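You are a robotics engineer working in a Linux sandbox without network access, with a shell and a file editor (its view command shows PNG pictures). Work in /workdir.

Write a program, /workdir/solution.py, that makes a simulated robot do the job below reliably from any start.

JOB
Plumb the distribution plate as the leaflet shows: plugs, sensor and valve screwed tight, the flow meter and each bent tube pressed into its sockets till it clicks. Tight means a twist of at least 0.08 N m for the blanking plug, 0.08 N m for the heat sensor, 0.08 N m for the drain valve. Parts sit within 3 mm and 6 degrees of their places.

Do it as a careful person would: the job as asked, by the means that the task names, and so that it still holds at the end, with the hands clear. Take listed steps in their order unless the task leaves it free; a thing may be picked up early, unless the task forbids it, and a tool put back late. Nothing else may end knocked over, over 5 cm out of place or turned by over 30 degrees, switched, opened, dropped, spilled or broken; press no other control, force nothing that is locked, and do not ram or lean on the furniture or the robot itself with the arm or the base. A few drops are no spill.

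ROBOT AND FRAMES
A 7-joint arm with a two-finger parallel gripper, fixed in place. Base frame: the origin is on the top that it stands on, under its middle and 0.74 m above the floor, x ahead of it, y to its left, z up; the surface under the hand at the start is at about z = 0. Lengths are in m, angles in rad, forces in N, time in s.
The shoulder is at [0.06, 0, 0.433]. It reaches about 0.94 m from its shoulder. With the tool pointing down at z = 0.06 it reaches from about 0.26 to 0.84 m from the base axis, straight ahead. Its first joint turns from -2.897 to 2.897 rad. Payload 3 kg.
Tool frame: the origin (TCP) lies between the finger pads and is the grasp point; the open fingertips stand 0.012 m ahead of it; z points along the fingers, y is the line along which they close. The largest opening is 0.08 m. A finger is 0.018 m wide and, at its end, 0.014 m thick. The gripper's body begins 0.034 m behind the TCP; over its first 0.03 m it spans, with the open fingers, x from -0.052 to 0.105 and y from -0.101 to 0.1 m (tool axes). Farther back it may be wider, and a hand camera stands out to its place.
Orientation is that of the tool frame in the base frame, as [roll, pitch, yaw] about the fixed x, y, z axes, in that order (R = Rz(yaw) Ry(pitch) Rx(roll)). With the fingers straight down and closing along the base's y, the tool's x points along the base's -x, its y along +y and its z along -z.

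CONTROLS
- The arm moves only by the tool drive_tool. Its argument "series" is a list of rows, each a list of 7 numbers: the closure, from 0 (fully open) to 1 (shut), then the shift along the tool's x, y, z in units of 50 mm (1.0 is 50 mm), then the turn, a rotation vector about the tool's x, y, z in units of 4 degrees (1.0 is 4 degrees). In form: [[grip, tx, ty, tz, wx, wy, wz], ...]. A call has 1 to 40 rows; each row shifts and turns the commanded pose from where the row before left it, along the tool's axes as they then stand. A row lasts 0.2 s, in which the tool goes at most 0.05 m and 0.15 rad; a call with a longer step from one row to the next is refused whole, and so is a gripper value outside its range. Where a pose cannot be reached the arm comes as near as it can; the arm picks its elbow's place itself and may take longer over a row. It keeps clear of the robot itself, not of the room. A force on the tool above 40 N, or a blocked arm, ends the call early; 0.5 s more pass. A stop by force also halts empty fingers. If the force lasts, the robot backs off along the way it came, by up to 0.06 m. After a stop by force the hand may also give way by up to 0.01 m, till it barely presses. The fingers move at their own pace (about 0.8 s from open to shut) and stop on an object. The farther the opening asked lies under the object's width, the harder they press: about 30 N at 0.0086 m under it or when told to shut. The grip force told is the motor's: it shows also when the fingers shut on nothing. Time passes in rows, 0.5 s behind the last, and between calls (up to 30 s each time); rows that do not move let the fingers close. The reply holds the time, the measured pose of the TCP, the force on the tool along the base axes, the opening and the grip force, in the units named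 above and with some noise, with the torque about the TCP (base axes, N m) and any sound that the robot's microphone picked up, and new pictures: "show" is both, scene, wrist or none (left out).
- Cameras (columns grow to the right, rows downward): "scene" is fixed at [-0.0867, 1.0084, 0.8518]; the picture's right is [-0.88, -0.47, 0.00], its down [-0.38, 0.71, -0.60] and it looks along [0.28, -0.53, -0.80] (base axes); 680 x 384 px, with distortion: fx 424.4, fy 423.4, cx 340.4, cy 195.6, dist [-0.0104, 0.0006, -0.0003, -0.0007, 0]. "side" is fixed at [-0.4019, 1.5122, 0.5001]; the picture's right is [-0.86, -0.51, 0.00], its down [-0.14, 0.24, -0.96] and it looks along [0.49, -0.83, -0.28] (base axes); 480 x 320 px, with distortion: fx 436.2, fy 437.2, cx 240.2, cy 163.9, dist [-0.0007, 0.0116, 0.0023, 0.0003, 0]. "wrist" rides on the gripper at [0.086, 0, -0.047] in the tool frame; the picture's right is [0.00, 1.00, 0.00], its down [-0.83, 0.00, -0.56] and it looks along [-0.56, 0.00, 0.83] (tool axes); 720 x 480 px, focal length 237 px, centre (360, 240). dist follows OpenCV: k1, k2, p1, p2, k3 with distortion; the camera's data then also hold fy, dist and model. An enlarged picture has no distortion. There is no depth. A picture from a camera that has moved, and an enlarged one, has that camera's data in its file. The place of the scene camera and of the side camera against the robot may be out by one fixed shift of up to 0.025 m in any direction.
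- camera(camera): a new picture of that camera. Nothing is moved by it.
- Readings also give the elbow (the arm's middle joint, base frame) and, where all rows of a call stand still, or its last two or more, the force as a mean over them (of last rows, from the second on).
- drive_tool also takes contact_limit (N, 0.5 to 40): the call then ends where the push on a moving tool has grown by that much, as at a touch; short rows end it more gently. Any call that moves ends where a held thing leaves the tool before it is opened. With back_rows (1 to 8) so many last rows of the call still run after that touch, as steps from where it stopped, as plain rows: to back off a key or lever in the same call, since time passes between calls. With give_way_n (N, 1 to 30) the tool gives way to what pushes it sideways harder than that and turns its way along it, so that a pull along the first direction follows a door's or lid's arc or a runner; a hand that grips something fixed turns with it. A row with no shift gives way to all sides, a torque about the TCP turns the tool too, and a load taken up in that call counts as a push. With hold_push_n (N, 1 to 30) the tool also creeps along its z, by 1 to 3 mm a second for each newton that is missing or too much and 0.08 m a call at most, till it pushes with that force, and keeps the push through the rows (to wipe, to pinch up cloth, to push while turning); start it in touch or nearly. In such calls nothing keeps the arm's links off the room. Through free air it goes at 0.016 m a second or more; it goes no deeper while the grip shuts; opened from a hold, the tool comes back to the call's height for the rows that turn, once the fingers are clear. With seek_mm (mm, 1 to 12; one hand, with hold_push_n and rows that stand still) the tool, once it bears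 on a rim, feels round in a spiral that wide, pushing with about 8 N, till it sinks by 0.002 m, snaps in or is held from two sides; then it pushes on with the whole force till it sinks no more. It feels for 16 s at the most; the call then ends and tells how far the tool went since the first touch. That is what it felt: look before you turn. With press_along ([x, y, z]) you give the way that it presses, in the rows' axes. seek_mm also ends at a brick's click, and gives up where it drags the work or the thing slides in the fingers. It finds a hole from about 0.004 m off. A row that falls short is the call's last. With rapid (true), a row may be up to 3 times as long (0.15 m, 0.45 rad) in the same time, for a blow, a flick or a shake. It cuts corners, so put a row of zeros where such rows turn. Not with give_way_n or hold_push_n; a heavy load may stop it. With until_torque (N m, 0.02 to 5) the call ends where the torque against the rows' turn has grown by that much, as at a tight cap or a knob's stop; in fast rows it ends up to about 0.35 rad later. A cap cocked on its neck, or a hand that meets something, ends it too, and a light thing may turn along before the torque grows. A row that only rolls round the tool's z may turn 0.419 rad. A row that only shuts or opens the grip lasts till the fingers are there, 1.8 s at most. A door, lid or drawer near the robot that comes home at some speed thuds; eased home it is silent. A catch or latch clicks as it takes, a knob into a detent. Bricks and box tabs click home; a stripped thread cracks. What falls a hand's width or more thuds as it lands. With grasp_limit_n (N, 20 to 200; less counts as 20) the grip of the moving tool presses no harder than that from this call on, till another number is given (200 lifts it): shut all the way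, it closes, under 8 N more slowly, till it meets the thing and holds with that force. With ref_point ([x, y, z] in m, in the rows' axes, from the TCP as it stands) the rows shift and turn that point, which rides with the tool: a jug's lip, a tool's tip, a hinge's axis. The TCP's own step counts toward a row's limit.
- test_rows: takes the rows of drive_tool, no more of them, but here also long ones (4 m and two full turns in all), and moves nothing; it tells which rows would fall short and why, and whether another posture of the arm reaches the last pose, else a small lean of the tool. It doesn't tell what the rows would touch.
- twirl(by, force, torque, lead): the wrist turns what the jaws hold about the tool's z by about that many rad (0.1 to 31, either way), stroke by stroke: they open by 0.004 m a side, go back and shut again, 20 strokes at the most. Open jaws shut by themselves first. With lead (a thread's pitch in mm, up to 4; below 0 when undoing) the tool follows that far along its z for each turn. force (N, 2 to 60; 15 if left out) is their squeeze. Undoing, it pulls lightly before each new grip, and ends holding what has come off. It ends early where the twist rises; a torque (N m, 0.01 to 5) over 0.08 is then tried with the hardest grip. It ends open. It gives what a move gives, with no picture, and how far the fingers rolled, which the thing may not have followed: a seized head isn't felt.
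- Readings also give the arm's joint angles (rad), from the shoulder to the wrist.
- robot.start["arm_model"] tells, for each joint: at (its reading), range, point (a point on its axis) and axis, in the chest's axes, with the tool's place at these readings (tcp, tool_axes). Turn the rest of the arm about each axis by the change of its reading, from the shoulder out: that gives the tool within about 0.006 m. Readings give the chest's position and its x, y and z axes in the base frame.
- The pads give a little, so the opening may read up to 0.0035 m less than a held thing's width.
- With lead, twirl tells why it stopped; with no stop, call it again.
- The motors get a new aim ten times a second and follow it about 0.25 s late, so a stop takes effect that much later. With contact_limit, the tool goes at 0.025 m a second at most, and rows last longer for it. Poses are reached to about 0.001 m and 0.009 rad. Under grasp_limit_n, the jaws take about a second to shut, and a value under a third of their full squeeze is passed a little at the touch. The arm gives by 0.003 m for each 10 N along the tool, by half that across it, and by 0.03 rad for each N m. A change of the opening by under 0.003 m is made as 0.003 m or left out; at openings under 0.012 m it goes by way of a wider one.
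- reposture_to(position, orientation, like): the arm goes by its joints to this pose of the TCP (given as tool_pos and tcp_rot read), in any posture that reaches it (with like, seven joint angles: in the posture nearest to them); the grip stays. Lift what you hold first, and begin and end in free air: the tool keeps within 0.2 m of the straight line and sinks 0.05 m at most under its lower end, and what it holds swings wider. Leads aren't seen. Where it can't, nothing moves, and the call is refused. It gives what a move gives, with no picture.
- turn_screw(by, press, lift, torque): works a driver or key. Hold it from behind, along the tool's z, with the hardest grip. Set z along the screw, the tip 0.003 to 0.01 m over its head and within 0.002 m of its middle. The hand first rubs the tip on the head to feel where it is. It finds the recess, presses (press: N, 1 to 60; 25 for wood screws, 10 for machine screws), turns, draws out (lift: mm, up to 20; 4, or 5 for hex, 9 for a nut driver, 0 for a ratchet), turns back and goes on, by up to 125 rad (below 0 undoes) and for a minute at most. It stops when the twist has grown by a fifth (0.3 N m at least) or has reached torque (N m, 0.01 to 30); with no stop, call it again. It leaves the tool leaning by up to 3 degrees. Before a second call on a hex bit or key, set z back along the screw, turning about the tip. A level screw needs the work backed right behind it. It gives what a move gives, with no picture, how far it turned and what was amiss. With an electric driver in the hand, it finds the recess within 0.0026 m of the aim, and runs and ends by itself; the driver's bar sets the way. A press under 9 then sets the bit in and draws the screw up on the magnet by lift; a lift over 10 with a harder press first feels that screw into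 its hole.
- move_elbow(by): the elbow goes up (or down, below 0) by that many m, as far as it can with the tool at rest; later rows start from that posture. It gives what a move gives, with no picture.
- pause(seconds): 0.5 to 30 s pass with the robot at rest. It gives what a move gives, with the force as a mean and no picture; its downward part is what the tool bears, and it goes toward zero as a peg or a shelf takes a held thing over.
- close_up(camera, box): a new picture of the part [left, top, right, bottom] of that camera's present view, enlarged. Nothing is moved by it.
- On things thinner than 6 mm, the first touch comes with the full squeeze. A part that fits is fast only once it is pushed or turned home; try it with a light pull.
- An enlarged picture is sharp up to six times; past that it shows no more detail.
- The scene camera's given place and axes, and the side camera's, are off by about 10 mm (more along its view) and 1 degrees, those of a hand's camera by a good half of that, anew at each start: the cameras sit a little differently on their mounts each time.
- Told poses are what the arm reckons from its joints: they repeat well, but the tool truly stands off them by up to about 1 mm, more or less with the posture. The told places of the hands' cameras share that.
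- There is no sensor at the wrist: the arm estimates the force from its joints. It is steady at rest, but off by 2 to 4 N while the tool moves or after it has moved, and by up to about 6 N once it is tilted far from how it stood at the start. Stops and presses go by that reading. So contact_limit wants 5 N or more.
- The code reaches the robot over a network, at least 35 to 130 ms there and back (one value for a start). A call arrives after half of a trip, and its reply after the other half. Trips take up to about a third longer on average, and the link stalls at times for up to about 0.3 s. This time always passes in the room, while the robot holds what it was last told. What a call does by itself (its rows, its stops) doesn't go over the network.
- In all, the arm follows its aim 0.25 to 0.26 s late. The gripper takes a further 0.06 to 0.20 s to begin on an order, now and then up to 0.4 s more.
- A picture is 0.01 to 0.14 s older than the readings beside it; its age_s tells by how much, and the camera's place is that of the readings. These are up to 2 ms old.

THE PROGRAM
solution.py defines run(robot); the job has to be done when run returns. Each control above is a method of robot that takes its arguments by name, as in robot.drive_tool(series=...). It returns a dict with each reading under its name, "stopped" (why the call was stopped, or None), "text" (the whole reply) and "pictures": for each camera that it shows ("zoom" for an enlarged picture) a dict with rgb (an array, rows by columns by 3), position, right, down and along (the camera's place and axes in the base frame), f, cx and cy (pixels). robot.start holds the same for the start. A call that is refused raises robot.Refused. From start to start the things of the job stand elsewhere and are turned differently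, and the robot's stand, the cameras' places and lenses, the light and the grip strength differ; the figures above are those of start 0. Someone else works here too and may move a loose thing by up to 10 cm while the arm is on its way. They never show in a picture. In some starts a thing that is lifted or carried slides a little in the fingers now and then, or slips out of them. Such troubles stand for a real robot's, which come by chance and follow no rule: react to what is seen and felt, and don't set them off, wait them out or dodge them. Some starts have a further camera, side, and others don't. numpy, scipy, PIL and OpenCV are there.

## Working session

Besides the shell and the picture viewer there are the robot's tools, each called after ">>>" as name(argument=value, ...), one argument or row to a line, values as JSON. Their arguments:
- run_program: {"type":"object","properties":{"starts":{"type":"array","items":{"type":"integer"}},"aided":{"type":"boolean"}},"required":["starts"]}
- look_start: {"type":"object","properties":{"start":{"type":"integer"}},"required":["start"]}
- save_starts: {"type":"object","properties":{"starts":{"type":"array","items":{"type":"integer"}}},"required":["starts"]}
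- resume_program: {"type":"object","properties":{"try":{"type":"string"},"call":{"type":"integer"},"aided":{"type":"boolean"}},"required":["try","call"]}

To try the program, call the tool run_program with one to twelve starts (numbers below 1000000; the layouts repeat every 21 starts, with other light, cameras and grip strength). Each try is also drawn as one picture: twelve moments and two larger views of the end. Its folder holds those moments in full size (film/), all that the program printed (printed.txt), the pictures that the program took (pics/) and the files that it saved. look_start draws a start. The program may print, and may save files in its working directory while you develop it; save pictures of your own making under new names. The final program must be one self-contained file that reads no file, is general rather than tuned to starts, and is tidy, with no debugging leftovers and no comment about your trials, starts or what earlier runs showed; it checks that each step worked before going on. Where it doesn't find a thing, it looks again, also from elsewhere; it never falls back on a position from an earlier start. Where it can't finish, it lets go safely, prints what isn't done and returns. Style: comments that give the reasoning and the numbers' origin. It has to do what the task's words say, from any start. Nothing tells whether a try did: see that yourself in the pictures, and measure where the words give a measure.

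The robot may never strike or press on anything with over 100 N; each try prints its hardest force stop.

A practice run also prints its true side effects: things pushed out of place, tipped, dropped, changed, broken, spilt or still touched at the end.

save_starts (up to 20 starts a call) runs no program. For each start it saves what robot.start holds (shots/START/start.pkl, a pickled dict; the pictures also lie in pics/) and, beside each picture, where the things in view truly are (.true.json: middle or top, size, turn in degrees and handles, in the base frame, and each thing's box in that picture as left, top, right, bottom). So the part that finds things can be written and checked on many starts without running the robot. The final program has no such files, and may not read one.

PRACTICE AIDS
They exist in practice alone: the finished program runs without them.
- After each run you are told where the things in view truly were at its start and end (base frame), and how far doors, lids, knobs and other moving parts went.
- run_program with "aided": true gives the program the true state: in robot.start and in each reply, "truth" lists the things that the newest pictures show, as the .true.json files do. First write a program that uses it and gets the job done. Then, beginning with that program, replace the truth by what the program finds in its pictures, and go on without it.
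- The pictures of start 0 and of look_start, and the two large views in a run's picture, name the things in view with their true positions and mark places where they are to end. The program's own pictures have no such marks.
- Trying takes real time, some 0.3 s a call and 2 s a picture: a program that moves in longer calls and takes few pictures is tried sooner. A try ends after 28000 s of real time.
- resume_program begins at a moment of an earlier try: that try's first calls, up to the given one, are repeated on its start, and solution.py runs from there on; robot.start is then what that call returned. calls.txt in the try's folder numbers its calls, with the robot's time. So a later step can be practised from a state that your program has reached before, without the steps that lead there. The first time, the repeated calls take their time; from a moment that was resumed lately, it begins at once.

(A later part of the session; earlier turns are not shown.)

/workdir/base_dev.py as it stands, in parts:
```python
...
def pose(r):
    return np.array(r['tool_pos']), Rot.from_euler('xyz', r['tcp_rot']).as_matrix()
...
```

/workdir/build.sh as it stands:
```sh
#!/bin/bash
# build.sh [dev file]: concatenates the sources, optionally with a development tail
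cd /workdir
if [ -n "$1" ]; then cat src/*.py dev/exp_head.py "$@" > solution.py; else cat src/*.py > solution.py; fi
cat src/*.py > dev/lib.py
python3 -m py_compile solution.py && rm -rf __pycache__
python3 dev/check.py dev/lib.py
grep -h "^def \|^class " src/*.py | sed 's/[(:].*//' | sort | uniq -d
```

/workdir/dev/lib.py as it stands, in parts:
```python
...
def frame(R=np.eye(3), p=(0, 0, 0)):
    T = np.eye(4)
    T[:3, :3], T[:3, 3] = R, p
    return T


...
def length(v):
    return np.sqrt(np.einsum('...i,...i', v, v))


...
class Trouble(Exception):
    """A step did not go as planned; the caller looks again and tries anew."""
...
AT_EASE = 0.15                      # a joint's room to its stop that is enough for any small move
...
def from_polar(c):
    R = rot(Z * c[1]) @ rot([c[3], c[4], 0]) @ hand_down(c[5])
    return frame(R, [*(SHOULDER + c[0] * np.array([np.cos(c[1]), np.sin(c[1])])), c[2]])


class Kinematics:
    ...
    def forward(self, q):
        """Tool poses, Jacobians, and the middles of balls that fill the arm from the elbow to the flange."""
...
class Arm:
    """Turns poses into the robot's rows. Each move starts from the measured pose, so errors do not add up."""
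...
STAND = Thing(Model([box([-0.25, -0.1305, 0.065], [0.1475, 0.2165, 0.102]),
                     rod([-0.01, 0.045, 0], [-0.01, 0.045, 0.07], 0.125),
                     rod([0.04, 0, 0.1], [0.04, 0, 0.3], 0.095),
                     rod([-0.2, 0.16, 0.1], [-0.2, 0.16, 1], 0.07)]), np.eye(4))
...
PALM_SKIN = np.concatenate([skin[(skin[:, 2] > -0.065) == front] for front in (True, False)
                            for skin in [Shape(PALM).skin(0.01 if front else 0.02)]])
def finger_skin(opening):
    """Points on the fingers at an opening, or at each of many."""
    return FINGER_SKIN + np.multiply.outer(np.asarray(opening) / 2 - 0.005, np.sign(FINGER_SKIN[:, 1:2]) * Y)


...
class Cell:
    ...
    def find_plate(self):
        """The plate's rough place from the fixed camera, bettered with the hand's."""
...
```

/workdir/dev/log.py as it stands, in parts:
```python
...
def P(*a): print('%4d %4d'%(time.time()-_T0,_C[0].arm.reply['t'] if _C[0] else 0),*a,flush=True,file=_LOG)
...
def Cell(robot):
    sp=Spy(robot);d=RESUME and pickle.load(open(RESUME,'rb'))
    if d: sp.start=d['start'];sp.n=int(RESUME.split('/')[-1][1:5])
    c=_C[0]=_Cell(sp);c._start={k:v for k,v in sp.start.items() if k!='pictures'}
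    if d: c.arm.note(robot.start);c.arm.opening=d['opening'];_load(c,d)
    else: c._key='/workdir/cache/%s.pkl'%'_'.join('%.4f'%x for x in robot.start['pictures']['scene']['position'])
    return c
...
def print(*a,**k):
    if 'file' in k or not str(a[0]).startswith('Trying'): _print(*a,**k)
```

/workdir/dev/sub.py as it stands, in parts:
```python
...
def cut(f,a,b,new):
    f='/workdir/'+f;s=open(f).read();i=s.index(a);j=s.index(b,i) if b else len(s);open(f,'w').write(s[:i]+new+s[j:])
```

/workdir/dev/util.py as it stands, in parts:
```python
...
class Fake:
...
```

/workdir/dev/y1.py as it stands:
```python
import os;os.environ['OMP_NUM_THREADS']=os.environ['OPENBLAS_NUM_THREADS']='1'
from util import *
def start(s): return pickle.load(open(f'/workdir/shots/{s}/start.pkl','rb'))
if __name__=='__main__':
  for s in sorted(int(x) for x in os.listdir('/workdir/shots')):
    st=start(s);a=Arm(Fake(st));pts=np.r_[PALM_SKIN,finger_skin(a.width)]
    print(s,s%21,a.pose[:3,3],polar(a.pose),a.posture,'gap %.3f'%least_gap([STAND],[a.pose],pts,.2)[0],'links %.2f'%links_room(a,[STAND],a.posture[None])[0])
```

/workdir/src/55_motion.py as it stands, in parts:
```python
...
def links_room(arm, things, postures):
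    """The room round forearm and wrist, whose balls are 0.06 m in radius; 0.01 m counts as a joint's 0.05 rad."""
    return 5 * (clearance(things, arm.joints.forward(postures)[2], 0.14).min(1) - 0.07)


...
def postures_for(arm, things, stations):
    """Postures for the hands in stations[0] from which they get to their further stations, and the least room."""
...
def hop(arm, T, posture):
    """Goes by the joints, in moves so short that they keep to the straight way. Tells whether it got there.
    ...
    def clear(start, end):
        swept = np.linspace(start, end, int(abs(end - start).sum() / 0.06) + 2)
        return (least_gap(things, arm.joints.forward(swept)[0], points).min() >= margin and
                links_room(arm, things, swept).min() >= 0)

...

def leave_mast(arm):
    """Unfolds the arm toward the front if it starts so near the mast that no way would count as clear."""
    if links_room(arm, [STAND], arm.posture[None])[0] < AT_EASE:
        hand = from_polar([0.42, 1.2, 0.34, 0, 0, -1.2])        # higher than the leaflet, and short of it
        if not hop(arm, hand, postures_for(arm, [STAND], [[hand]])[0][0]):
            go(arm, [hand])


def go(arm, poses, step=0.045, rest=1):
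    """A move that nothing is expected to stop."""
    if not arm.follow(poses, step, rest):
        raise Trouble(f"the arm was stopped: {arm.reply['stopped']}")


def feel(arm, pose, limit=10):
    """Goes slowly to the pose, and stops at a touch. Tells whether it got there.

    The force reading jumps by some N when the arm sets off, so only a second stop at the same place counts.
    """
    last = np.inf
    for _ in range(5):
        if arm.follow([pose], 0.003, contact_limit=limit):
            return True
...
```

```bash
cd /workdir; cat runs/048_start*/log.txt
```

```text
   0    0 [ 0.91 -0.91  1.11  2.73  0.89  1.13  1.32] [-0.08  0.33  0.33]
   0    0 up 0.70 fwd would fall short: row 7, 8, 9, 10, 11, 12, 13, 14 (row 7: the arm would meet the robot's body; short by 0.023 m and 0.0 rad; another posture of the arm reaches the last pose)
   1    0 up 0.80 fwd would fall short: row 7, 8, 9, 10, 11, 12, 13, 14, 15, 16 (row 7: the arm would meet the robot's body; short by 0.029 m and 0.0 rad; another posture of the arm reaches the last pose)
   1    0 up 0.85 fwd would fall short: row 7, 8, 9, 10, 11, 12, 13, 14, 15, 16, 17 (row 7: the arm would meet the robot's body; short by 0.031 m and 0.0 rad; another posture of the arm reaches the last pose)
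   2    0 out back every row is in reach
   2    0 out back in every row is in reach
   4    2 True
   4    2 out [ 0.27 -1.4   1.11  2.29  1.13  1.79  1.03] [-0.08  0.42  0.43] [-0.2539, -0.0092, 0.524] [ 0.4  0.  -0.4] 
 [[-0.25, -0.01, 0.52], [-0.23, 0.18, 0.6], [-0.23, 0.27, 0.61], [-0.13, 0.34, 0.64], [-0.18, 0.38, 0.64], [-0.08, 0.42, 0.58], [-0.08, 0.42, 0.67]]
   5    4 True
   5    4 back [ 0.37 -1.33  1.05  1.76  1.2   2.01  1.59] [-0.33  0.38  0.53] [-0.2429, -0.04, 0.5479] [ 1.6 -0.6 -0.1] 
 [[-0.24, -0.04, 0.55], [-0.32, 0.11, 0.65], [-0.37, 0.18, 0.69], [-0.33, 0.29, 0.74], [-0.39, 0.29, 0.74], [-0.33, 0.38, 0.68], [-0.33, 0.38, 0.77]]
   8    7 True [ 0.38 -1.3   1.11  0.8   1.13  1.99  1.6 ] [-0.61  0.18  0.56] [-0.2408, -0.0409, 0.5521] [ 0.2 -1.3  0.4] 
 [[-0.24, -0.04, 0.55], [-0.43, -0.04, 0.63], [-0.52, -0.04, 0.65], [-0.58, 0.03, 0.73], [-0.62, -0.01, 0.7], [-0.64, 0.11, 0.69], [-0.66, 0.07, 0.77]]
  10   10 True [ 0.34 -0.21  1.1   0.29  0.06  1.5   1.19] [-0.05  0.28  1.19] [0.0092, 0.0598, 0.75] [-0.2 -2.2  0.2] 
 [[0.01, 0.06, 0.75], [-0.03, 0.02, 0.94], [-0.09, 0.04, 1.01], [-0.06, 0.06, 1.14], [-0.13, 0.07, 1.12], [-0.07, 0.13, 1.21], [-0.08, 0.05, 1.23]]
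  12   14 True [ 1.19 -0.2  -0.01  0.29  0.02  1.5   1.19] [0.13 0.17 1.23] [0.0681, 0.0179, 0.7591] [-1.4 -1.7 -0.7] 
 [[0.07, 0.02, 0.76], [0.04, -0.04, 0.95], [0.01, -0.02, 1.03], [0.05, -0.02, 1.15], [-0.01, -0.0, 1.15], [0.07, 0.03, 1.24], [0.04, -0.05, 1.24]]
  16   19 True
  16   19 end [ 1.2  -0.25  0.    2.61  0.    0.78  1.2 ] [0.21 0.39 0.34] [0.06, -0.0001, 0.76] [ 0.9 -1.2  0.9] 
 [[0.06, 0.0, 0.76], [0.13, 0.18, 0.69], [0.11, 0.25, 0.63], [0.18, 0.31, 0.55], [0.12, 0.33, 0.55], [0.21, 0.39, 0.49], [0.21, 0.39, 0.58]]
   0    0 [ 0.86 -0.88  1.23  2.76  0.98  1.05  1.28] [-0.09  0.32  0.3 ]
   0    0 up 0.70 fwd would fall short: row 8, 9, 10, 11, 12, 13, 14, 15 (row 8: the arm would meet the robot's body; short by 0.029 m and 0.0 rad; another posture of the arm reaches the last pose)
   1    0 up 0.80 fwd would fall short: row 8, 9, 10, 11, 12, 13, 14, 15, 16, 17 (row 8: the arm would meet the robot's body; short by 0.043 m and 0.0 rad; another posture of the arm reaches the last pose)
   1    0 up 0.85 fwd would fall short: row 8, 9, 10, 11, 12, 13, 14, 15, 16, 17, 18 (row 8: the arm would meet the robot's body; short by 0.04 m and 0.0 rad; another posture of the arm reaches the last pose)
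   2    0 out back every row is in reach
   2    0 out back in every row is in reach
   3    3 True
   3    3 out [ 0.3  -1.38  1.19  2.34  1.17  1.71  1.04] [-0.09  0.42  0.4 ] [-0.2541, -0.0191, 0.5221] [-0.8  0.5 -0.1] 
 [[-0.25, -0.02, 0.52], [-0.23, 0.17, 0.58], [-0.23, 0.26, 0.59], [-0.13, 0.34, 0.61], [-0.19, 0.38, 0.61], [-0.09, 0.42, 0.55], [-0.09, 0.42, 0.64]]
   4    5 True
   4    5 back [ 0.42 -1.33  1.11  1.84  1.2   1.93  1.59] [-0.33  0.38  0.5 ] [-0.2429, -0.055, 0.543] [1.8 2.  0.9] 
 [[-0.24, -0.05, 0.54], [-0.32, 0.1, 0.64], [-0.37, 0.18, 0.67], [-0.33, 0.29, 0.71], [-0.39, 0.29, 0.71], [-0.33, 0.38, 0.65], [-0.33, 0.38, 0.74]]
   8    7 True [ 0.42 -1.32  1.12  0.79  1.18  1.93  1.6 ] [-0.64  0.14  0.55] [-0.2419, -0.0539, 0.5451] [ 3.2  0.5 -0.6] 
 [[-0.24, -0.05, 0.54], [-0.43, -0.07, 0.62], [-0.52, -0.07, 0.64], [-0.59, 0.0, 0.72], [-0.63, -0.04, 0.69], [-0.66, 0.08, 0.68], [-0.67, 0.03, 0.76]]
   9   10 True [ 0.43 -0.21  1.07  0.31  0.05  1.5   1.19] [-0.07  0.28  1.19] [0.006, 0.0549, 0.75] [3.  0.7 0.2] 
 [[0.01, 0.06, 0.75], [-0.03, 0.02, 0.94], [-0.09, 0.03, 1.01], [-0.06, 0.06, 1.14], [-0.13, 0.06, 1.13], [-0.08, 0.13, 1.21], [-0.08, 0.04, 1.23]]
  11   12 True [ 1.03 -0.21 -0.02  0.33  0.19  1.49  1.18] [0.13 0.17 1.23] [0.068, 0.01, 0.7591] [1.7 0.7 0. ] 
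 [[0.07, 0.01, 0.76], [0.04, -0.04, 0.95], [-0.0, -0.02, 1.03], [0.05, -0.02, 1.15], [-0.01, 0.0, 1.15], [0.07, 0.03, 1.24], [0.04, -0.05, 1.24]]
  13   12    STOP 6 reposture_to the force on the tool passed its limit at 40 N (the readings are from after the stop) [ 210.6  316.6 1157.9] [0.8, 0.6, 1.8]
```

View /workdir/runs/048_start85/film.png

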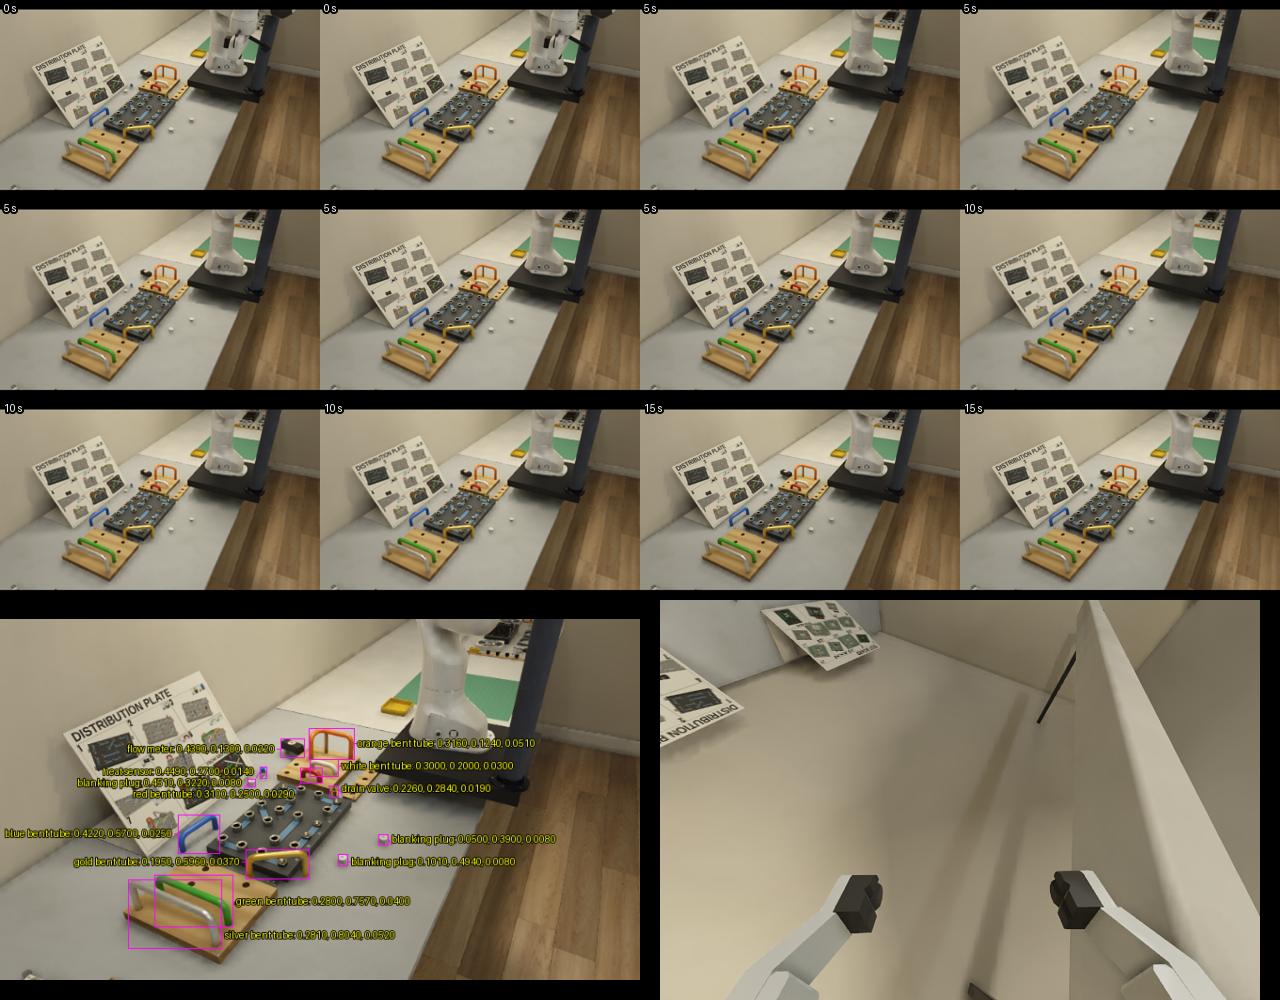

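```bash
cd /workdir; ls runs/048_start85/pics; cat runs/048_start85/calls.txt | cut -c1-200; python3 -c "
import cv2,glob,numpy as np
fs=[f for s in (85,1006) for f in sorted(glob.glob(f'runs/048_start{s}/pics/*wrist.png'))[1:]];print(fs)
cv2.imwrite('pics/m3.png',np.hstack([cv2.imread(f) for f in fs]))"
```

```text
000_scene.json
000_scene.png
000_side.json
000_side.png
000_wrist.json
000_wrist.png
009_scene.json
009_scene.png
010_side.json
010_side.png
015_wrist.json
015_wrist.png
1 0.1 s test_rows
2 0.2 s test_rows
3 0.3 s test_rows
4 0.4 s test_rows
5 0.5 s test_rows
6 3.0 s drive_tool
7 5.0 s drive_tool
8 5.1 s camera
9 5.2 s camera
10 7.7 s reposture_to
11 10.3 s reposture_to
12 12.9 s reposture_to
13 13.0 s camera
14 14.7 s reposture_to
['runs/048_start85/pics/015_wrist.png', 'runs/048_start1006/pics/014_wrist.png']
```

View /workdir/pics/m3.png

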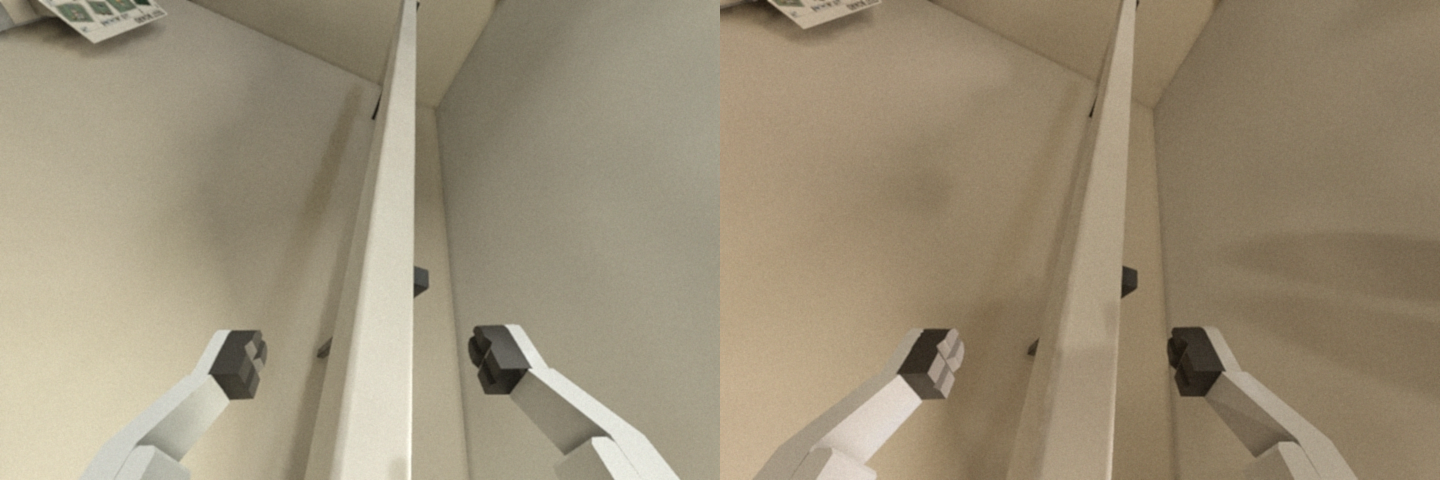

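```bash
cd /workdir/dev; cat > /tmp/a.py <<'E'
from y1 import *
a=Arm(Fake(start(85)));pts=np.r_[PALM_SKIN,finger_skin(.08)]
def show(W):
  W=np.array(W,float)
  for A,B in zip(W,W[1:]):
    q=np.linspace(A,B,25);T,J,b=a.joints.forward(q);h=pts@T[:,:3,:3].transpose(0,2,1)+T[:,None,:3,3]
    m=np.array([-.157,.182])
    print(B,'tcp',T[-1,:3,3],'links-mast %.2f hand-mast %.2f'%(length(b[...,:2]-m).min()-.095,length(h[...,:2]-m).min()-.035),'zmax %.2f'%max(b[...,2].max()+.06,h[...,2].max()),'xmin %.2f ymin %.2f'%(min(b[...,0].min()-.06,h[...,0].min()),min(b[...,1].min()-.06,h[...,1].min())),'hand-shoulder %.2f'%length(h-[.06,0,.433]).min(),'hand-elbow %.2f'%length(h-b[:,:1]).min())
  print()
P0=[0.4,-1.33,1.1,1.8,1.2,1.95,1.59];E=[1.2,-.25,0,2.6,0,.79,1.2]
show([P0,[1.2,-1.33,1.1,1.8,1.2,1.95,1.59],[1.2,-1.33,0,2,0,1.2,1.2],E])
show([P0,[1.2,-1.2,1.1,2.2,1.2,1.7,1.5],[1.2,-1.2,0,2.3,0,1.3,1.2],E])
show([P0,[1.2,-1.2,1.1,2.2,1.2,1.7,1.5],[.8,-1.2,0,2.3,0,1.3,1.2],E])
show([P0,[1.2,-1.2,.8,2.,1.0,1.7,1.5],[.8,-1.2,0,2.2,0,1.5,1.2],E])
show([P0,[1.2,-1.2,1.1,2.,1.2,1.7,1.5],[1.2,-1.2,.6,2.,0,1.7,0],[.6,-1.2,0,2.2,0,1.5,0],E])
E
PYTHONPATH=.:$PYTHONPATH python3 /tmp/a.py
```

```text
[ 1.2  -1.33  1.1   1.8   1.2   1.95  1.59] tcp [-0.49 -0.02  0.51] links-mast 0.09 hand-mast 0.15 zmax 0.81 xmin -0.58 ymin -0.31 hand-shoulder 0.48 hand-elbow 0.34
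[ 1.2  -1.33  0.    2.    0.    1.2   1.2 ] tcp [0.1  0.1  0.96] links-mast 0.06 hand-mast -0.03 zmax 1.11 xmin -0.58 ymin -0.33 hand-shoulder 0.43 hand-elbow 0.34
[ 1.2  -0.25  0.    2.6   0.    0.79  1.2 ] tcp [0.21 0.39 0.34] links-mast 0.11 hand-mast 0.12 zmax 1.11 xmin -0.11 ymin -0.33 hand-shoulder 0.32 hand-elbow 0.38

[ 1.2 -1.2  1.1  2.2  1.2  1.7  1.5] tcp [-0.41  0.13  0.47] links-mast 0.09 hand-mast 0.11 zmax 0.81 xmin -0.50 ymin -0.30 hand-shoulder 0.41 hand-elbow 0.34
[ 1.2 -1.2  0.   2.3  0.   1.3  1.2] tcp [0.15 0.23 0.78] links-mast -0.09 hand-mast -0.03 zmax 1.04 xmin -0.50 ymin -0.31 hand-shoulder 0.33 hand-elbow 0.37
[ 1.2  -0.25  0.    2.6   0.    0.79  1.2 ] tcp [0.21 0.39 0.34] links-mast 0.11 hand-mast 0.15 zmax 1.04 xmin -0.10 ymin -0.31 hand-shoulder 0.32 hand-elbow 0.38

[ 1.2 -1.2  1.1  2.2  1.2  1.7  1.5] tcp [-0.41  0.13  0.47] links-mast 0.09 hand-mast 0.11 zmax 0.81 xmin -0.50 ymin -0.30 hand-shoulder 0.41 hand-elbow 0.34
[ 0.8 -1.2  0.   2.3  0.   1.3  1.2] tcp [0.23 0.18 0.78] links-mast -0.08 hand-mast -0.03 zmax 1.04 xmin -0.50 ymin -0.30 hand-shoulder 0.33 hand-elbow 0.37
[ 1.2  -0.25  0.    2.6   0.    0.79  1.2 ] tcp [0.21 0.39 0.34] links-mast 0.13 hand-mast 0.20 zmax 1.04 xmin -0.18 ymin -0.25 hand-shoulder 0.32 hand-elbow 0.38

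[ 1.2 -1.2  0.8  2.   1.   1.7  1.5] tcp [-0.38  0.15  0.65] links-mast 0.08 hand-mast 0.08 zmax 0.96 xmin -0.49 ymin -0.29 hand-shoulder 0.43 hand-elbow 0.34
[ 0.8 -1.2  0.   2.2  0.   1.5  1.2] tcp [0.21 0.15 0.79] links-mast -0.09 hand-mast -0.03 zmax 1.07 xmin -0.46 ymin -0.29 hand-shoulder 0.34 hand-elbow 0.37
[ 1.2  -0.25  0.    2.6   0.    0.79  1.2 ] tcp [0.21 0.39 0.34] links-mast 0.13 hand-mast 0.19 zmax 1.06 xmin -0.18 ymin -0.25 hand-shoulder 0.32 hand-elbow 0.38

[ 1.2 -1.2  1.1  2.   1.2  1.7  1.5] tcp [-0.47  0.09  0.52] links-mast 0.09 hand-mast 0.15 zmax 0.83 xmin -0.55 ymin -0.30 hand-shoulder 0.46 hand-elbow 0.34
[ 1.2 -1.2  0.6  2.   0.   1.7  0. ] tcp [-0.12  0.2   0.77] links-mast -0.03 hand-mast -0.03 zmax 1.02 xmin -0.55 ymin -0.30 hand-shoulder 0.38 hand-elbow 0.35
[ 0.6 -1.2  0.   2.2  0.   1.5  0. ] tcp [0.23 0.12 0.79] links-mast -0.06 hand-mast -0.03 zmax 1.07 xmin -0.33 ymin -0.29 hand-shoulder 0.35 hand-elbow 0.35
[ 1.2  -0.25  0.    2.6   0.    0.79  1.2 ] tcp [0.21 0.39 0.34] links-mast 0.13 hand-mast 0.20 zmax 1.06 xmin -0.22 ymin -0.21 hand-shoulder 0.32 hand-elbow 0.38
```

```bash
cd /workdir/dev; sed -i '/^show(/d' /tmp/a.py; cat >> /tmp/a.py <<'E'
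show([P0,[1.6,-1.3,1.1,1.8,1.2,1.5,1.2],[1.6,-1.5,0,1.7,0,.6,1.2],[.6,-1.2,0,2.2,0,1,1.2],E])
show([P0,[1.8,-1.3,1.1,1.8,1.2,1.5,1.2],[1.8,-1.5,0,1.7,0,.6,1.2],[.8,-1.2,0,2.2,0,1,1.2],E])
show([P0,[1.6,-1.5,1.1,1.8,0.5,1.,1.2],[1.6,-1.5,0,1.8,0,.6,1.2],[.8,-1.,0,2.4,0,1,1.2],E])
show([P0,[1.6,-1.5,1.1,1.8,0.,.6,1.2],[1.6,-1.5,0,1.8,0,.6,1.2],[.8,-1.,0,2.4,0,1,1.2],E])
show([P0,[1.6,-1.5,1.1,1.8,0.,.6,0],[1.6,-1.5,0,1.8,0,.6,0],[.8,-1.,0,2.4,0,1,0],E])
show([P0,[1.6,-1.5,1.1,1.8,0.,.6,0],[1.6,-1.5,0,1.8,0,.6,0],E])
show([P0,[1.6,-1.5,1.1,1.7,0.,.6,1.2],[1.6,-1.5,0,1.7,0,.6,1.2],[.6,-1.5,0,1.9,0,.8,1.2],E])
E
PYTHONPATH=.:$PYTHONPATH python3 /tmp/a.py
```

```text
[ 1.6 -1.3  1.1  1.8  1.2  1.5  1.2] tcp [-0.52 -0.2   0.57] links-mast 0.09 hand-mast 0.15 zmax 0.87 xmin -0.63 ymin -0.39 hand-shoulder 0.48 hand-elbow 0.34
[ 1.6 -1.5  0.   1.7  0.   0.6  1.2] tcp [ 0.07 -0.23  1.14] links-mast 0.32 hand-mast 0.24 zmax 1.19 xmin -0.60 ymin -0.48 hand-shoulder 0.52 hand-elbow 0.36
[ 0.6 -1.2  0.   2.2  0.   1.   1.2] tcp [0.26 0.13 0.9 ] links-mast 0.12 hand-mast 0.14 zmax 1.20 xmin -0.22 ymin -0.48 hand-shoulder 0.42 hand-elbow 0.36
[ 1.2  -0.25  0.    2.6   0.    0.79  1.2 ] tcp [0.21 0.39 0.34] links-mast 0.13 hand-mast 0.18 zmax 1.07 xmin -0.22 ymin -0.21 hand-shoulder 0.32 hand-elbow 0.38

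[ 1.8 -1.3  1.1  1.8  1.2  1.5  1.2] tcp [-0.47 -0.31  0.57] links-mast 0.09 hand-mast 0.15 zmax 0.87 xmin -0.62 ymin -0.45 hand-shoulder 0.48 hand-elbow 0.34
[ 1.8 -1.5  0.   1.7  0.   0.6  1.2] tcp [ 0.11 -0.22  1.14] links-mast 0.37 hand-mast 0.29 zmax 1.19 xmin -0.54 ymin -0.47 hand-shoulder 0.52 hand-elbow 0.36
[ 0.8 -1.2  0.   2.2  0.   1.   1.2] tcp [0.23 0.17 0.9 ] links-mast 0.12 hand-mast 0.13 zmax 1.20 xmin -0.18 ymin -0.47 hand-shoulder 0.42 hand-elbow 0.36
[ 1.2  -0.25  0.    2.6   0.    0.79  1.2 ] tcp [0.21 0.39 0.34] links-mast 0.13 hand-mast 0.19 zmax 1.07 xmin -0.18 ymin -0.25 hand-shoulder 0.32 hand-elbow 0.38

[ 1.6 -1.5  1.1  1.8  0.5  1.   1.2] tcp [-0.53 -0.16  0.68] links-mast 0.09 hand-mast 0.15 zmax 0.84 xmin -0.62 ymin -0.44 hand-shoulder 0.48 hand-elbow 0.34
[ 1.6 -1.5  0.   1.8  0.   0.6  1.2] tcp [ 0.06 -0.17  1.13] links-mast 0.37 hand-mast 0.26 zmax 1.19 xmin -0.60 ymin -0.44 hand-shoulder 0.54 hand-elbow 0.36
[ 0.8 -1.   0.   2.4  0.   1.   1.2] tcp [0.3  0.25 0.73] links-mast 0.12 hand-mast 0.12 zmax 1.19 xmin -0.15 ymin -0.44 hand-shoulder 0.35 hand-elbow 0.36
[ 1.2  -0.25  0.    2.6   0.    0.79  1.2 ] tcp [0.21 0.39 0.34] links-mast 0.15 hand-mast 0.24 zmax 0.99 xmin -0.15 ymin -0.22 hand-shoulder 0.32 hand-elbow 0.38

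[ 1.6 -1.5  1.1  1.8  0.   0.6  1.2] tcp [-0.54 -0.21  0.76] links-mast 0.09 hand-mast 0.15 zmax 0.85 xmin -0.63 ymin -0.47 hand-shoulder 0.48 hand-elbow 0.34
[ 1.6 -1.5  0.   1.8  0.   0.6  1.2] tcp [ 0.06 -0.17  1.13] links-mast 0.37 hand-mast 0.28 zmax 1.19 xmin -0.60 ymin -0.47 hand-shoulder 0.58 hand-elbow 0.36
[ 0.8 -1.   0.   2.4  0.   1.   1.2] tcp [0.3  0.25 0.73] links-mast 0.12 hand-mast 0.12 zmax 1.19 xmin -0.15 ymin -0.44 hand-shoulder 0.35 hand-elbow 0.36
[ 1.2  -0.25  0.    2.6   0.    0.79  1.2 ] tcp [0.21 0.39 0.34] links-mast 0.15 hand-mast 0.24 zmax 0.99 xmin -0.15 ymin -0.22 hand-shoulder 0.32 hand-elbow 0.38

[ 1.6 -1.5  1.1  1.8  0.   0.6  0. ] tcp [-0.54 -0.21  0.76] links-mast 0.09 hand-mast 0.14 zmax 0.85 xmin -0.63 ymin -0.47 hand-shoulder 0.47 hand-elbow 0.34
[ 1.6 -1.5  0.   1.8  0.   0.6  0. ] tcp [ 0.06 -0.17  1.13] links-mast 0.37 hand-mast 0.29 zmax 1.14 xmin -0.58 ymin -0.47 hand-shoulder 0.58 hand-elbow 0.36
[ 0.8 -1.   0.   2.4  0.   1.   0. ] tcp [0.3  0.25 0.73] links-mast 0.12 hand-mast 0.13 zmax 1.14 xmin -0.15 ymin -0.44 hand-shoulder 0.34 hand-elbow 0.36
[ 1.2  -0.25  0.    2.6   0.    0.79  1.2 ] tcp [0.21 0.39 0.34] links-mast 0.15 hand-mast 0.24 zmax 0.99 xmin -0.15 ymin -0.22 hand-shoulder 0.32 hand-elbow 0.38

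[ 1.6 -1.5  1.1  1.8  0.   0.6  0. ] tcp [-0.54 -0.21  0.76] links-mast 0.09 hand-mast 0.14 zmax 0.85 xmin -0.63 ymin -0.47 hand-shoulder 0.47 hand-elbow 0.34
[ 1.6 -1.5  0.   1.8  0.   0.6  0. ] tcp [ 0.06 -0.17  1.13] links-mast 0.37 hand-mast 0.29 zmax 1.14 xmin -0.58 ymin -0.47 hand-shoulder 0.58 hand-elbow 0.36
[ 1.2  -0.25  0.    2.6   0.    0.79  1.2 ] tcp [0.21 0.39 0.34] links-mast 0.08 hand-mast 0.09 zmax 1.15 xmin -0.07 ymin -0.44 hand-shoulder 0.32 hand-elbow 0.36

[ 1.6 -1.5  1.1  1.7  0.   0.6  1.2] tcp [-0.54 -0.27  0.76] links-mast 0.09 hand-mast 0.15 zmax 0.85 xmin -0.65 ymin -0.51 hand-shoulder 0.48 hand-elbow 0.34
[ 1.6 -1.5  0.   1.7  0.   0.6  1.2] tcp [ 0.07 -0.23  1.14] links-mast 0.41 hand-mast 0.34 zmax 1.19 xmin -0.60 ymin -0.51 hand-shoulder 0.60 hand-elbow 0.36
[ 0.6 -1.5  0.   1.9  0.   0.8  1.2] tcp [-0.   -0.04  1.08] links-mast 0.17 hand-mast 0.13 zmax 1.19 xmin -0.27 ymin -0.48 hand-shoulder 0.53 hand-elbow 0.36
[ 1.2  -0.25  0.    2.6   0.    0.79  1.2 ] tcp [0.21 0.39 0.34] links-mast 0.12 hand-mast 0.13 zmax 1.16 xmin -0.27 ymin -0.25 hand-shoulder 0.32 hand-elbow 0.38
```

```bash
cd /workdir/dev; sed -i '/^show(/d' /tmp/a.py; cat >> /tmp/a.py <<'E'
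show([P0,[1.6,-1.4,1.1,1.9,1.2,2.,1.2],[1.6,-1.5,0,1.8,0,2.4,1.2],[.8,-1.2,0,2.2,0,2,1.2],E])
show([P0,[1.6,-1.4,1.1,1.9,1.2,2.,1.2],[1.6,-1.5,0,1.8,0,2.2,1.2],[.6,-1.2,0,2.2,0,1.8,1.2],E])
show([P0,[1.6,-1.5,1.1,1.9,.6,2.,1.2],[1.6,-1.5,0,1.9,0,2.2,1.2],[.6,-1.5,0,2.1,0,2,1.2],E])
show([P0,[1.6,-1.5,1.1,1.9,.6,2.,0],[1.6,-1.5,0,1.9,0,2.2,0],[.6,-1.5,0,2.1,0,2,0],E])
show([P0,[1.5,-1.5,1.1,1.9,.6,2.,1.2],[1.5,-1.5,0,1.9,0,2.2,1.2],[.5,-1.2,0,2.2,0,2,1.2],E])
show([P0,[1.5,-1.5,1.1,1.9,.6,2.,1.2],[1.5,-1.5,0,1.9,0,2.2,1.2],[.5,-1.2,0,2.2,0,2,1.2],[.5,-.25,0,2.5,0,.9,1.2],E])
E
PYTHONPATH=.:$PYTHONPATH python3 /tmp/a.py
```

```text
[ 1.6 -1.4  1.1  1.9  1.2  2.   1.2] tcp [-0.42 -0.2   0.48] links-mast 0.09 hand-mast 0.15 zmax 0.81 xmin -0.57 ymin -0.39 hand-shoulder 0.43 hand-elbow 0.33
[ 1.6 -1.5  0.   1.8  0.   2.4  1.2] tcp [ 0.06 -0.11  0.78] links-mast 0.25 hand-mast 0.18 zmax 1.08 xmin -0.53 ymin -0.39 hand-shoulder 0.35 hand-elbow 0.25
[ 0.8 -1.2  0.   2.2  0.   2.   1.2] tcp [0.15 0.09 0.71] links-mast 0.12 hand-mast 0.14 zmax 1.08 xmin -0.18 ymin -0.39 hand-shoulder 0.27 hand-elbow 0.25
[ 1.2  -0.25  0.    2.6   0.    0.79  1.2 ] tcp [0.21 0.39 0.34] links-mast 0.13 hand-mast 0.17 zmax 1.01 xmin -0.18 ymin -0.25 hand-shoulder 0.27 hand-elbow 0.31

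[ 1.6 -1.4  1.1  1.9  1.2  2.   1.2] tcp [-0.42 -0.2   0.48] links-mast 0.09 hand-mast 0.15 zmax 0.81 xmin -0.57 ymin -0.39 hand-shoulder 0.43 hand-elbow 0.33
[ 1.6 -1.5  0.   1.8  0.   2.2  1.2] tcp [ 0.06 -0.08  0.82] links-mast 0.25 hand-mast 0.17 zmax 1.09 xmin -0.53 ymin -0.39 hand-shoulder 0.36 hand-elbow 0.28
[ 0.6 -1.2  0.   2.2  0.   1.8  1.2] tcp [0.2  0.09 0.74] links-mast 0.12 hand-mast 0.14 zmax 1.10 xmin -0.22 ymin -0.39 hand-shoulder 0.30 hand-elbow 0.28
[ 1.2  -0.25  0.    2.6   0.    0.79  1.2 ] tcp [0.21 0.39 0.34] links-mast 0.13 hand-mast 0.21 zmax 1.04 xmin -0.22 ymin -0.21 hand-shoulder 0.30 hand-elbow 0.34

[ 1.6 -1.5  1.1  1.9  0.6  2.   1.2] tcp [-0.36 -0.1   0.51] links-mast 0.09 hand-mast 0.15 zmax 0.81 xmin -0.56 ymin -0.39 hand-shoulder 0.38 hand-elbow 0.31
[ 1.6 -1.5  0.   1.9  0.   2.2  1.2] tcp [ 0.06 -0.05  0.79] links-mast 0.23 hand-mast 0.14 zmax 1.08 xmin -0.51 ymin -0.39 hand-shoulder 0.33 hand-elbow 0.28
[ 0.6 -1.5  0.   2.1  0.   2.   1.2] tcp [0.08 0.01 0.77] links-mast 0.13 hand-mast 0.13 zmax 1.08 xmin -0.26 ymin -0.37 hand-shoulder 0.30 hand-elbow 0.28
[ 1.2  -0.25  0.    2.6   0.    0.79  1.2 ] tcp [0.21 0.39 0.34] links-mast 0.12 hand-mast 0.13 zmax 1.06 xmin -0.26 ymin -0.24 hand-shoulder 0.30 hand-elbow 0.31

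[ 1.6 -1.5  1.1  1.9  0.6  2.   0. ] tcp [-0.36 -0.1   0.51] links-mast 0.09 hand-mast 0.13 zmax 0.81 xmin -0.56 ymin -0.39 hand-shoulder 0.40 hand-elbow 0.31
[ 1.6 -1.5  0.   1.9  0.   2.2  0. ] tcp [ 0.06 -0.05  0.79] links-mast 0.23 hand-mast 0.18 zmax 1.08 xmin -0.51 ymin -0.39 hand-shoulder 0.35 hand-elbow 0.28
[ 0.6 -1.5  0.   2.1  0.   2.   0. ] tcp [0.08 0.01 0.77] links-mast 0.13 hand-mast 0.14 zmax 1.08 xmin -0.26 ymin -0.37 hand-shoulder 0.32 hand-elbow 0.28
[ 1.2  -0.25  0.    2.6   0.    0.79  1.2 ] tcp [0.21 0.39 0.34] links-mast 0.12 hand-mast 0.14 zmax 1.06 xmin -0.26 ymin -0.24 hand-shoulder 0.32 hand-elbow 0.30

[ 1.5 -1.5  1.1  1.9  0.6  2.   1.2] tcp [-0.37 -0.06  0.51] links-mast 0.09 hand-mast 0.15 zmax 0.81 xmin -0.56 ymin -0.37 hand-shoulder 0.38 hand-elbow 0.31
[ 1.5 -1.5  0.   1.9  0.   2.2  1.2] tcp [ 0.06 -0.05  0.79] links-mast 0.21 hand-mast 0.12 zmax 1.08 xmin -0.53 ymin -0.37 hand-shoulder 0.33 hand-elbow 0.28
[ 0.5 -1.2  0.   2.2  0.   2.   1.2] tcp [0.17 0.06 0.71] links-mast 0.12 hand-mast 0.14 zmax 1.08 xmin -0.23 ymin -0.37 hand-shoulder 0.27 hand-elbow 0.28
[ 1.2  -0.25  0.    2.6   0.    0.79  1.2 ] tcp [0.21 0.39 0.34] links-mast 0.12 hand-mast 0.20 zmax 1.01 xmin -0.23 ymin -0.19 hand-shoulder 0.27 hand-elbow 0.31

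[ 1.5 -1.5  1.1  1.9  0.6  2.   1.2] tcp [-0.37 -0.06  0.51] links-mast 0.09 hand-mast 0.15 zmax 0.81 xmin -0.56 ymin -0.37 hand-shoulder 0.38 hand-elbow 0.31
[ 1.5 -1.5  0.   1.9  0.   2.2  1.2] tcp [ 0.06 -0.05  0.79] links-mast 0.21 hand-mast 0.12 zmax 1.08 xmin -0.53 ymin -0.37 hand-shoulder 0.33 hand-elbow 0.28
[ 0.5 -1.2  0.   2.2  0.   2.   1.2] tcp [0.17 0.06 0.71] links-mast 0.12 hand-mast 0.14 zmax 1.08 xmin -0.23 ymin -0.37 hand-shoulder 0.27 hand-elbow 0.28
[ 0.5  -0.25  0.    2.5   0.    0.9   1.2 ] tcp [0.44 0.21 0.37] links-mast 0.12 hand-mast 0.20 zmax 1.01 xmin -0.23 ymin -0.19 hand-shoulder 0.27 hand-elbow 0.31
[ 1.2  -0.25  0.    2.6   0.    0.79  1.2 ] tcp [0.21 0.39 0.34] links-mast 0.18 hand-mast 0.29 zmax 0.82 xmin 0.00 ymin -0.06 hand-shoulder 0.32 hand-elbow 0.38
```

```bash
cd /workdir/dev; cat > /tmp/ed.py <<'E'
from sub import *
cut('src/55_motion.py','def leave_mast(arm):','def go(arm, poses',
'''def leave_mast(arm):
    """Unfolds the arm toward the front if it starts behind the mast, or so near it that no way would count as clear.

    A forearm behind the mast cannot pass it. It backs away, swings over the shoulder while the upper arm lies out
    to the right, and comes down in front. That way stays under 1.1 m, and so under the lamp over the bench.
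    """
    forearm = arm.joints.forward(arm.posture[None])[2][0, 2]
    if forearm[0] < -0.14:                                      # the mast's front
        R = arm.pose[:3, :3]
        go(arm, [frame(R, [arm.pose[0, 3], 0.42, 0.42]), frame(R, [-0.33, 0.38, 0.5])])
        postures = np.array([[1.6, -1.4, 1.1, 1.9, 1.2, 2, 1.2], [1.6, -1.5, 0, 1.8, 0, 2.4, 1.2],
                             [0.8, -1.2, 0, 2.2, 0, 2, 1.2]])
        if not all(hop(arm, *stop) for stop in zip(arm.joints.forward(postures)[0], postures)):
            raise Trouble('the arm does not get round the mast')
    elif links_room(arm, [STAND], arm.posture[None])[0] >= AT_EASE:
        return
    hand = from_polar([0.42, 1.2, 0.34, 0, 0, -1.2])            # higher than the leaflet, and short of it
    if not hop(arm, hand, postures_for(arm, [STAND], [[hand]])[0][0]):
        go(arm, [hand])


''')
E
cat sub.py; PYTHONPATH=.:$PYTHONPATH python3 /tmp/ed.py; cd ..; sed -n '/^def leave_mast/,/^def feel/p' src/55_motion.py
cat > /tmp/o.py <<'E'
USE_CACHE=False
def run(robot):
    c=Cell(robot);a=c.arm;P(a.posture,a.pose[:3,3])
    _r=a.reposture
    def rp(T,q):
        r=_r(T,q);P('  rp',r,a.posture,a.pose[:3,3],a.force);return r
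    a.reposture=rp
    leave_mast(a);P('left',a.posture,a.pose[:3,3]);c.find_plate();P('plate',c.plate[:3,3],a.posture)
E
./build.sh dev/log.py /tmp/o.py; cd dev; cat > /tmp/b.py <<'E'
from y1 import *
r=[]
for s in sorted(int(x) for x in os.listdir('/workdir/shots')):
    a=Arm(Fake(start(s)));r.append((round(a.joints.forward(a.posture[None])[2][0,2,0],3),round(links_room(a,[STAND],a.posture[None])[0],2),s))
print(sorted(r)[:10])
E
PYTHONPATH=.:$PYTHONPATH python3 /tmp/b.py
```

```text
def sub(f,a,b):
    f='/workdir/'+f;s=open(f).read();assert a in s,(f,a);open(f,'w').write(s.replace(a,b))
def cut(f,a,b,new):
    f='/workdir/'+f;s=open(f).read();i=s.index(a);j=s.index(b,i) if b else len(s);open(f,'w').write(s[:i]+new+s[j:])
def leave_mast(arm):
    """Unfolds the arm toward the front if it starts behind the mast, or so near it that no way would count as clear.

    A forearm behind the mast cannot pass it. It backs away, swings over the shoulder while the upper arm lies out
    to the right, and comes down in front. That way stays under 1.1 m, and so under the lamp over the bench.
    """
    forearm = arm.joints.forward(arm.posture[None])[2][0, 2]
    if forearm[0] < -0.14:                                      # the mast's front
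        R = arm.pose[:3, :3]
        go(arm, [frame(R, [arm.pose[0, 3], 0.42, 0.42]), frame(R, [-0.33, 0.38, 0.5])])
        postures = np.array([[1.6, -1.4, 1.1, 1.9, 1.2, 2, 1.2], [1.6, -1.5, 0, 1.8, 0, 2.4, 1.2],
                             [0.8, -1.2, 0, 2.2, 0, 2, 1.2]])
        if not all(hop(arm, *stop) for stop in zip(arm.joints.forward(postures)[0], postures)):
            raise Trouble('the arm does not get round the mast')
    elif links_room(arm, [STAND], arm.posture[None])[0] >= AT_EASE:
        return
    hand = from_polar([0.42, 1.2, 0.34, 0, 0, -1.2])            # higher than the leaflet, and short of it
    if not hop(arm, hand, postures_for(arm, [STAND], [[hand]])[0][0]):
        go(arm, [hand])


def go(arm, poses, step=0.045, rest=1):
    """A move that nothing is expected to stop."""
    if not arm.follow(poses, step, rest):
        raise Trouble(f"the arm was stopped: {arm.reply['stopped']}")


def feel(arm, pose, limit=10):
[(np.float64(-0.183), np.float64(-0.61), 85), (np.float64(-0.177), np.float64(-0.56), 1006), (np.float64(-0.082), np.float64(-0.03), 18), (np.float64(-0.026), np.float64(0.28), 1012), (np.float64(-0.025), np.float64(0.35), 9), (np.float64(0.048), np.float64(0.35), 19), (np.float64(0.053), np.float64(0.35), 39), (np.float64(0.083), np.float64(0.35), 1), (np.float64(0.083), np.float64(0.35), 1014), (np.float64(0.097), np.float64(0.35), 28)]
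```

>>> run_program(
  starts=[85,1006,18],
  aided=true,
)

```text
start 85: the program ran to its end; ended at 20 s after 10 calls; force stops 0; side effects: none; picture: runs/049_start85/film.png
truly, at the start (base frame, m): blanking plug middle [0.101, 0.494, 0.008], turned 131.0 degrees; blanking plug middle [0.451, 0.322, 0.008], turned -56.0 degrees; blanking plug middle [0.05, 0.39, 0.008], turned 41.0 degrees; heat sensor middle [0.449, 0.27, 0.014], turned -168.0 degrees; drain valve middle [0.226, 0.284, 0.019], turned -118.0 degrees; flow meter middle [0.439, 0.13, 0.022], turned 166.0 degrees; red bent tube middle [0.31, 0.25, 0.029], turned 0.0 degrees; white bent tube middle [0.3, 0.2, 0.03], turned -45.0 degrees; blue bent tube middle [0.422, 0.57, 0.025], turned -7.0 degrees; gold bent tube middle [0.195, 0.596, 0.037], turned -171.0 degrees; green bent tube middle [0.28, 0.757, 0.04], turned -18.0 degrees; orange bent tube middle [0.316, 0.124, 0.051], turned -90.0 degrees; silver bent tube middle [0.281, 0.804, 0.052], turned 34.0 degrees
truly, at the end (base frame, m): blanking plug middle [0.101, 0.494, 0.008], turned 131.0 degrees; blanking plug middle [0.451, 0.322, 0.008], turned -56.0 degrees; blanking plug middle [0.05, 0.39, 0.008], turned 41.0 degrees; heat sensor middle [0.449, 0.27, 0.014], turned -168.0 degrees; drain valve middle [0.226, 0.284, 0.019], turned -118.0 degrees; flow meter middle [0.439, 0.13, 0.022], turned 166.0 degrees; red bent tube middle [0.31, 0.25, 0.029], turned 0.0 degrees; white bent tube middle [0.3, 0.2, 0.03], turned -45.0 degrees; blue bent tube middle [0.422, 0.57, 0.025], turned -7.0 degrees; gold bent tube middle [0.195, 0.596, 0.037], turned -171.0 degrees; green bent tube middle [0.28, 0.757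, 0.04], turned -18.0 degrees; orange bent tube middle [0.316, 0.124, 0.051], turned -90.0 degrees; silver bent tube middle [0.281, 0.804, 0.052], turned 34.0 degrees; leaflet middle [0.578, 0.467, 0.133], turned -89.0 degrees

start 1006: the program ran to its end; ended at 17 s after 9 calls; force stops 0; side effects: none; picture: runs/049_start1006/film.png
truly, at the start (base frame, m): blanking plug middle [0.41, 0.456, 0.008], turned 160.0 degrees; blanking plug middle [0.295, 0.284, 0.008], turned -104.0 degrees; blanking plug middle [0.19, 0.17, 0.013], turned 90.0 degrees; heat sensor middle [0.457, 0.19, 0.014], turned -173.0 degrees; drain valve middle [0.41, 0.283, 0.019], turned -156.0 degrees; flow meter middle [0.149, 0.365, 0.021], turned 83.0 degrees; red bent tube middle [0.053, 0.38, 0.025], turned 10.0 degrees; white bent tube middle [0.3, 0.2, 0.03], turned -45.0 degrees; blue bent tube middle [0.28, 0.66, 0.029], turned -90.0 degrees; gold bent tube middle [0.189, 0.593, 0.037], turned -173.0 degrees; green bent tube middle [0.28, 0.757, 0.04], turned -18.0 degrees; orange bent tube middle [0.316, 0.124, 0.051], turned -90.0 degrees; silver bent tube middle [0.281, 0.804, 0.052], turned 34.0 degrees
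truly, at the end (base frame, m): blanking plug middle [0.41, 0.456, 0.008], turned 160.0 degrees; blanking plug middle [0.295, 0.284, 0.008], turned -104.0 degrees; blanking plug middle [0.19, 0.17, 0.013], turned 90.0 degrees; heat sensor middle [0.457, 0.19, 0.014], turned -173.0 degrees; drain valve middle [0.41, 0.283, 0.019], turned -156.0 degrees; flow meter middle [0.149, 0.365, 0.021], turned 83.0 degrees; red bent tube middle [0.053, 0.38, 0.025], turned 10.0 degrees; white bent tube middle [0.3, 0.2, 0.03], turned -45.0 degrees; blue bent tube middle [0.28, 0.66, 0.029], turned -90.0 degrees; gold bent tube middle [0.189, 0.593, 0.037], turned -173.0 degrees; green bent tube middle [0.28, 0.757, 0.04], turned -18.0 degrees; orange bent tube middle [0.316, 0.124, 0.051], turned -90.0 degrees; silver bent tube middle [0.281, 0.804, 0.052], turned 34.0 degrees; leaflet middle [0.558, 0.457, 0.133], turned -94.0 degrees

start 18: the program ran to its end; ended at 6 s after 4 calls; force stops 0; side effects: none; picture: runs/049_start18/film.png
truly, at the start (base frame, m): blanking plug middle [0.109, 0.327, 0.008], turned 91.0 degrees; blanking plug middle [0.277, 0.027, 0.008], turned -138.0 degrees; blanking plug middle [0.15, 0.25, 0.008], turned -20.0 degrees; heat sensor middle [0.486, 0.09, 0.014], turned -32.0 degrees; drain valve middle [0.226, 0.194, 0.019], turned -11.0 degrees; flow meter middle [0.447, 0.196, 0.021], turned -27.0 degrees; red bent tube middle [0.403, 0.402, 0.025], turned -135.0 degrees; white bent tube middle [0.3, 0.2, 0.03], turned -45.0 degrees; blue bent tube middle [0.141, 0.605, 0.028], turned 108.0 degrees; gold bent tube middle [0.272, 0.709, 0.041], turned -27.0 degrees; green bent tube middle [0.28, 0.757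, 0.04], turned -18.0 degrees; orange bent tube middle [0.316, 0.124, 0.051], turned -90.0 degrees; silver bent tube middle [0.281, 0.804, 0.052], turned 34.0 degrees
truly, at the end (base frame, m): blanking plug middle [0.109, 0.327, 0.008], turned 91.0 degrees; blanking plug middle [0.277, 0.027, 0.008], turned -138.0 degrees; blanking plug middle [0.15, 0.25, 0.008], turned -20.0 degrees; heat sensor middle [0.486, 0.09, 0.014], turned -32.0 degrees; drain valve middle [0.226, 0.194, 0.019], turned -11.0 degrees; flow meter middle [0.447, 0.196, 0.021], turned -27.0 degrees; red bent tube middle [0.403, 0.402, 0.025], turned -135.0 degrees; white bent tube middle [0.3, 0.2, 0.03], turned -45.0 degrees; blue bent tube middle [0.141, 0.605, 0.028], turned 108.0 degrees; gold bent tube middle [0.272, 0.709, 0.041], turned -27.0 degrees; green bent tube middle [0.28, 0.757, 0.04], turned -18.0 degrees; orange bent tube middle [0.316, 0.124, 0.051], turned -90.0 degrees; silver bent tube middle [0.281, 0.804, 0.052], turned 34.0 degrees; leaflet middle [0.569, 0.5, 0.133], turned -87.0 degrees
```

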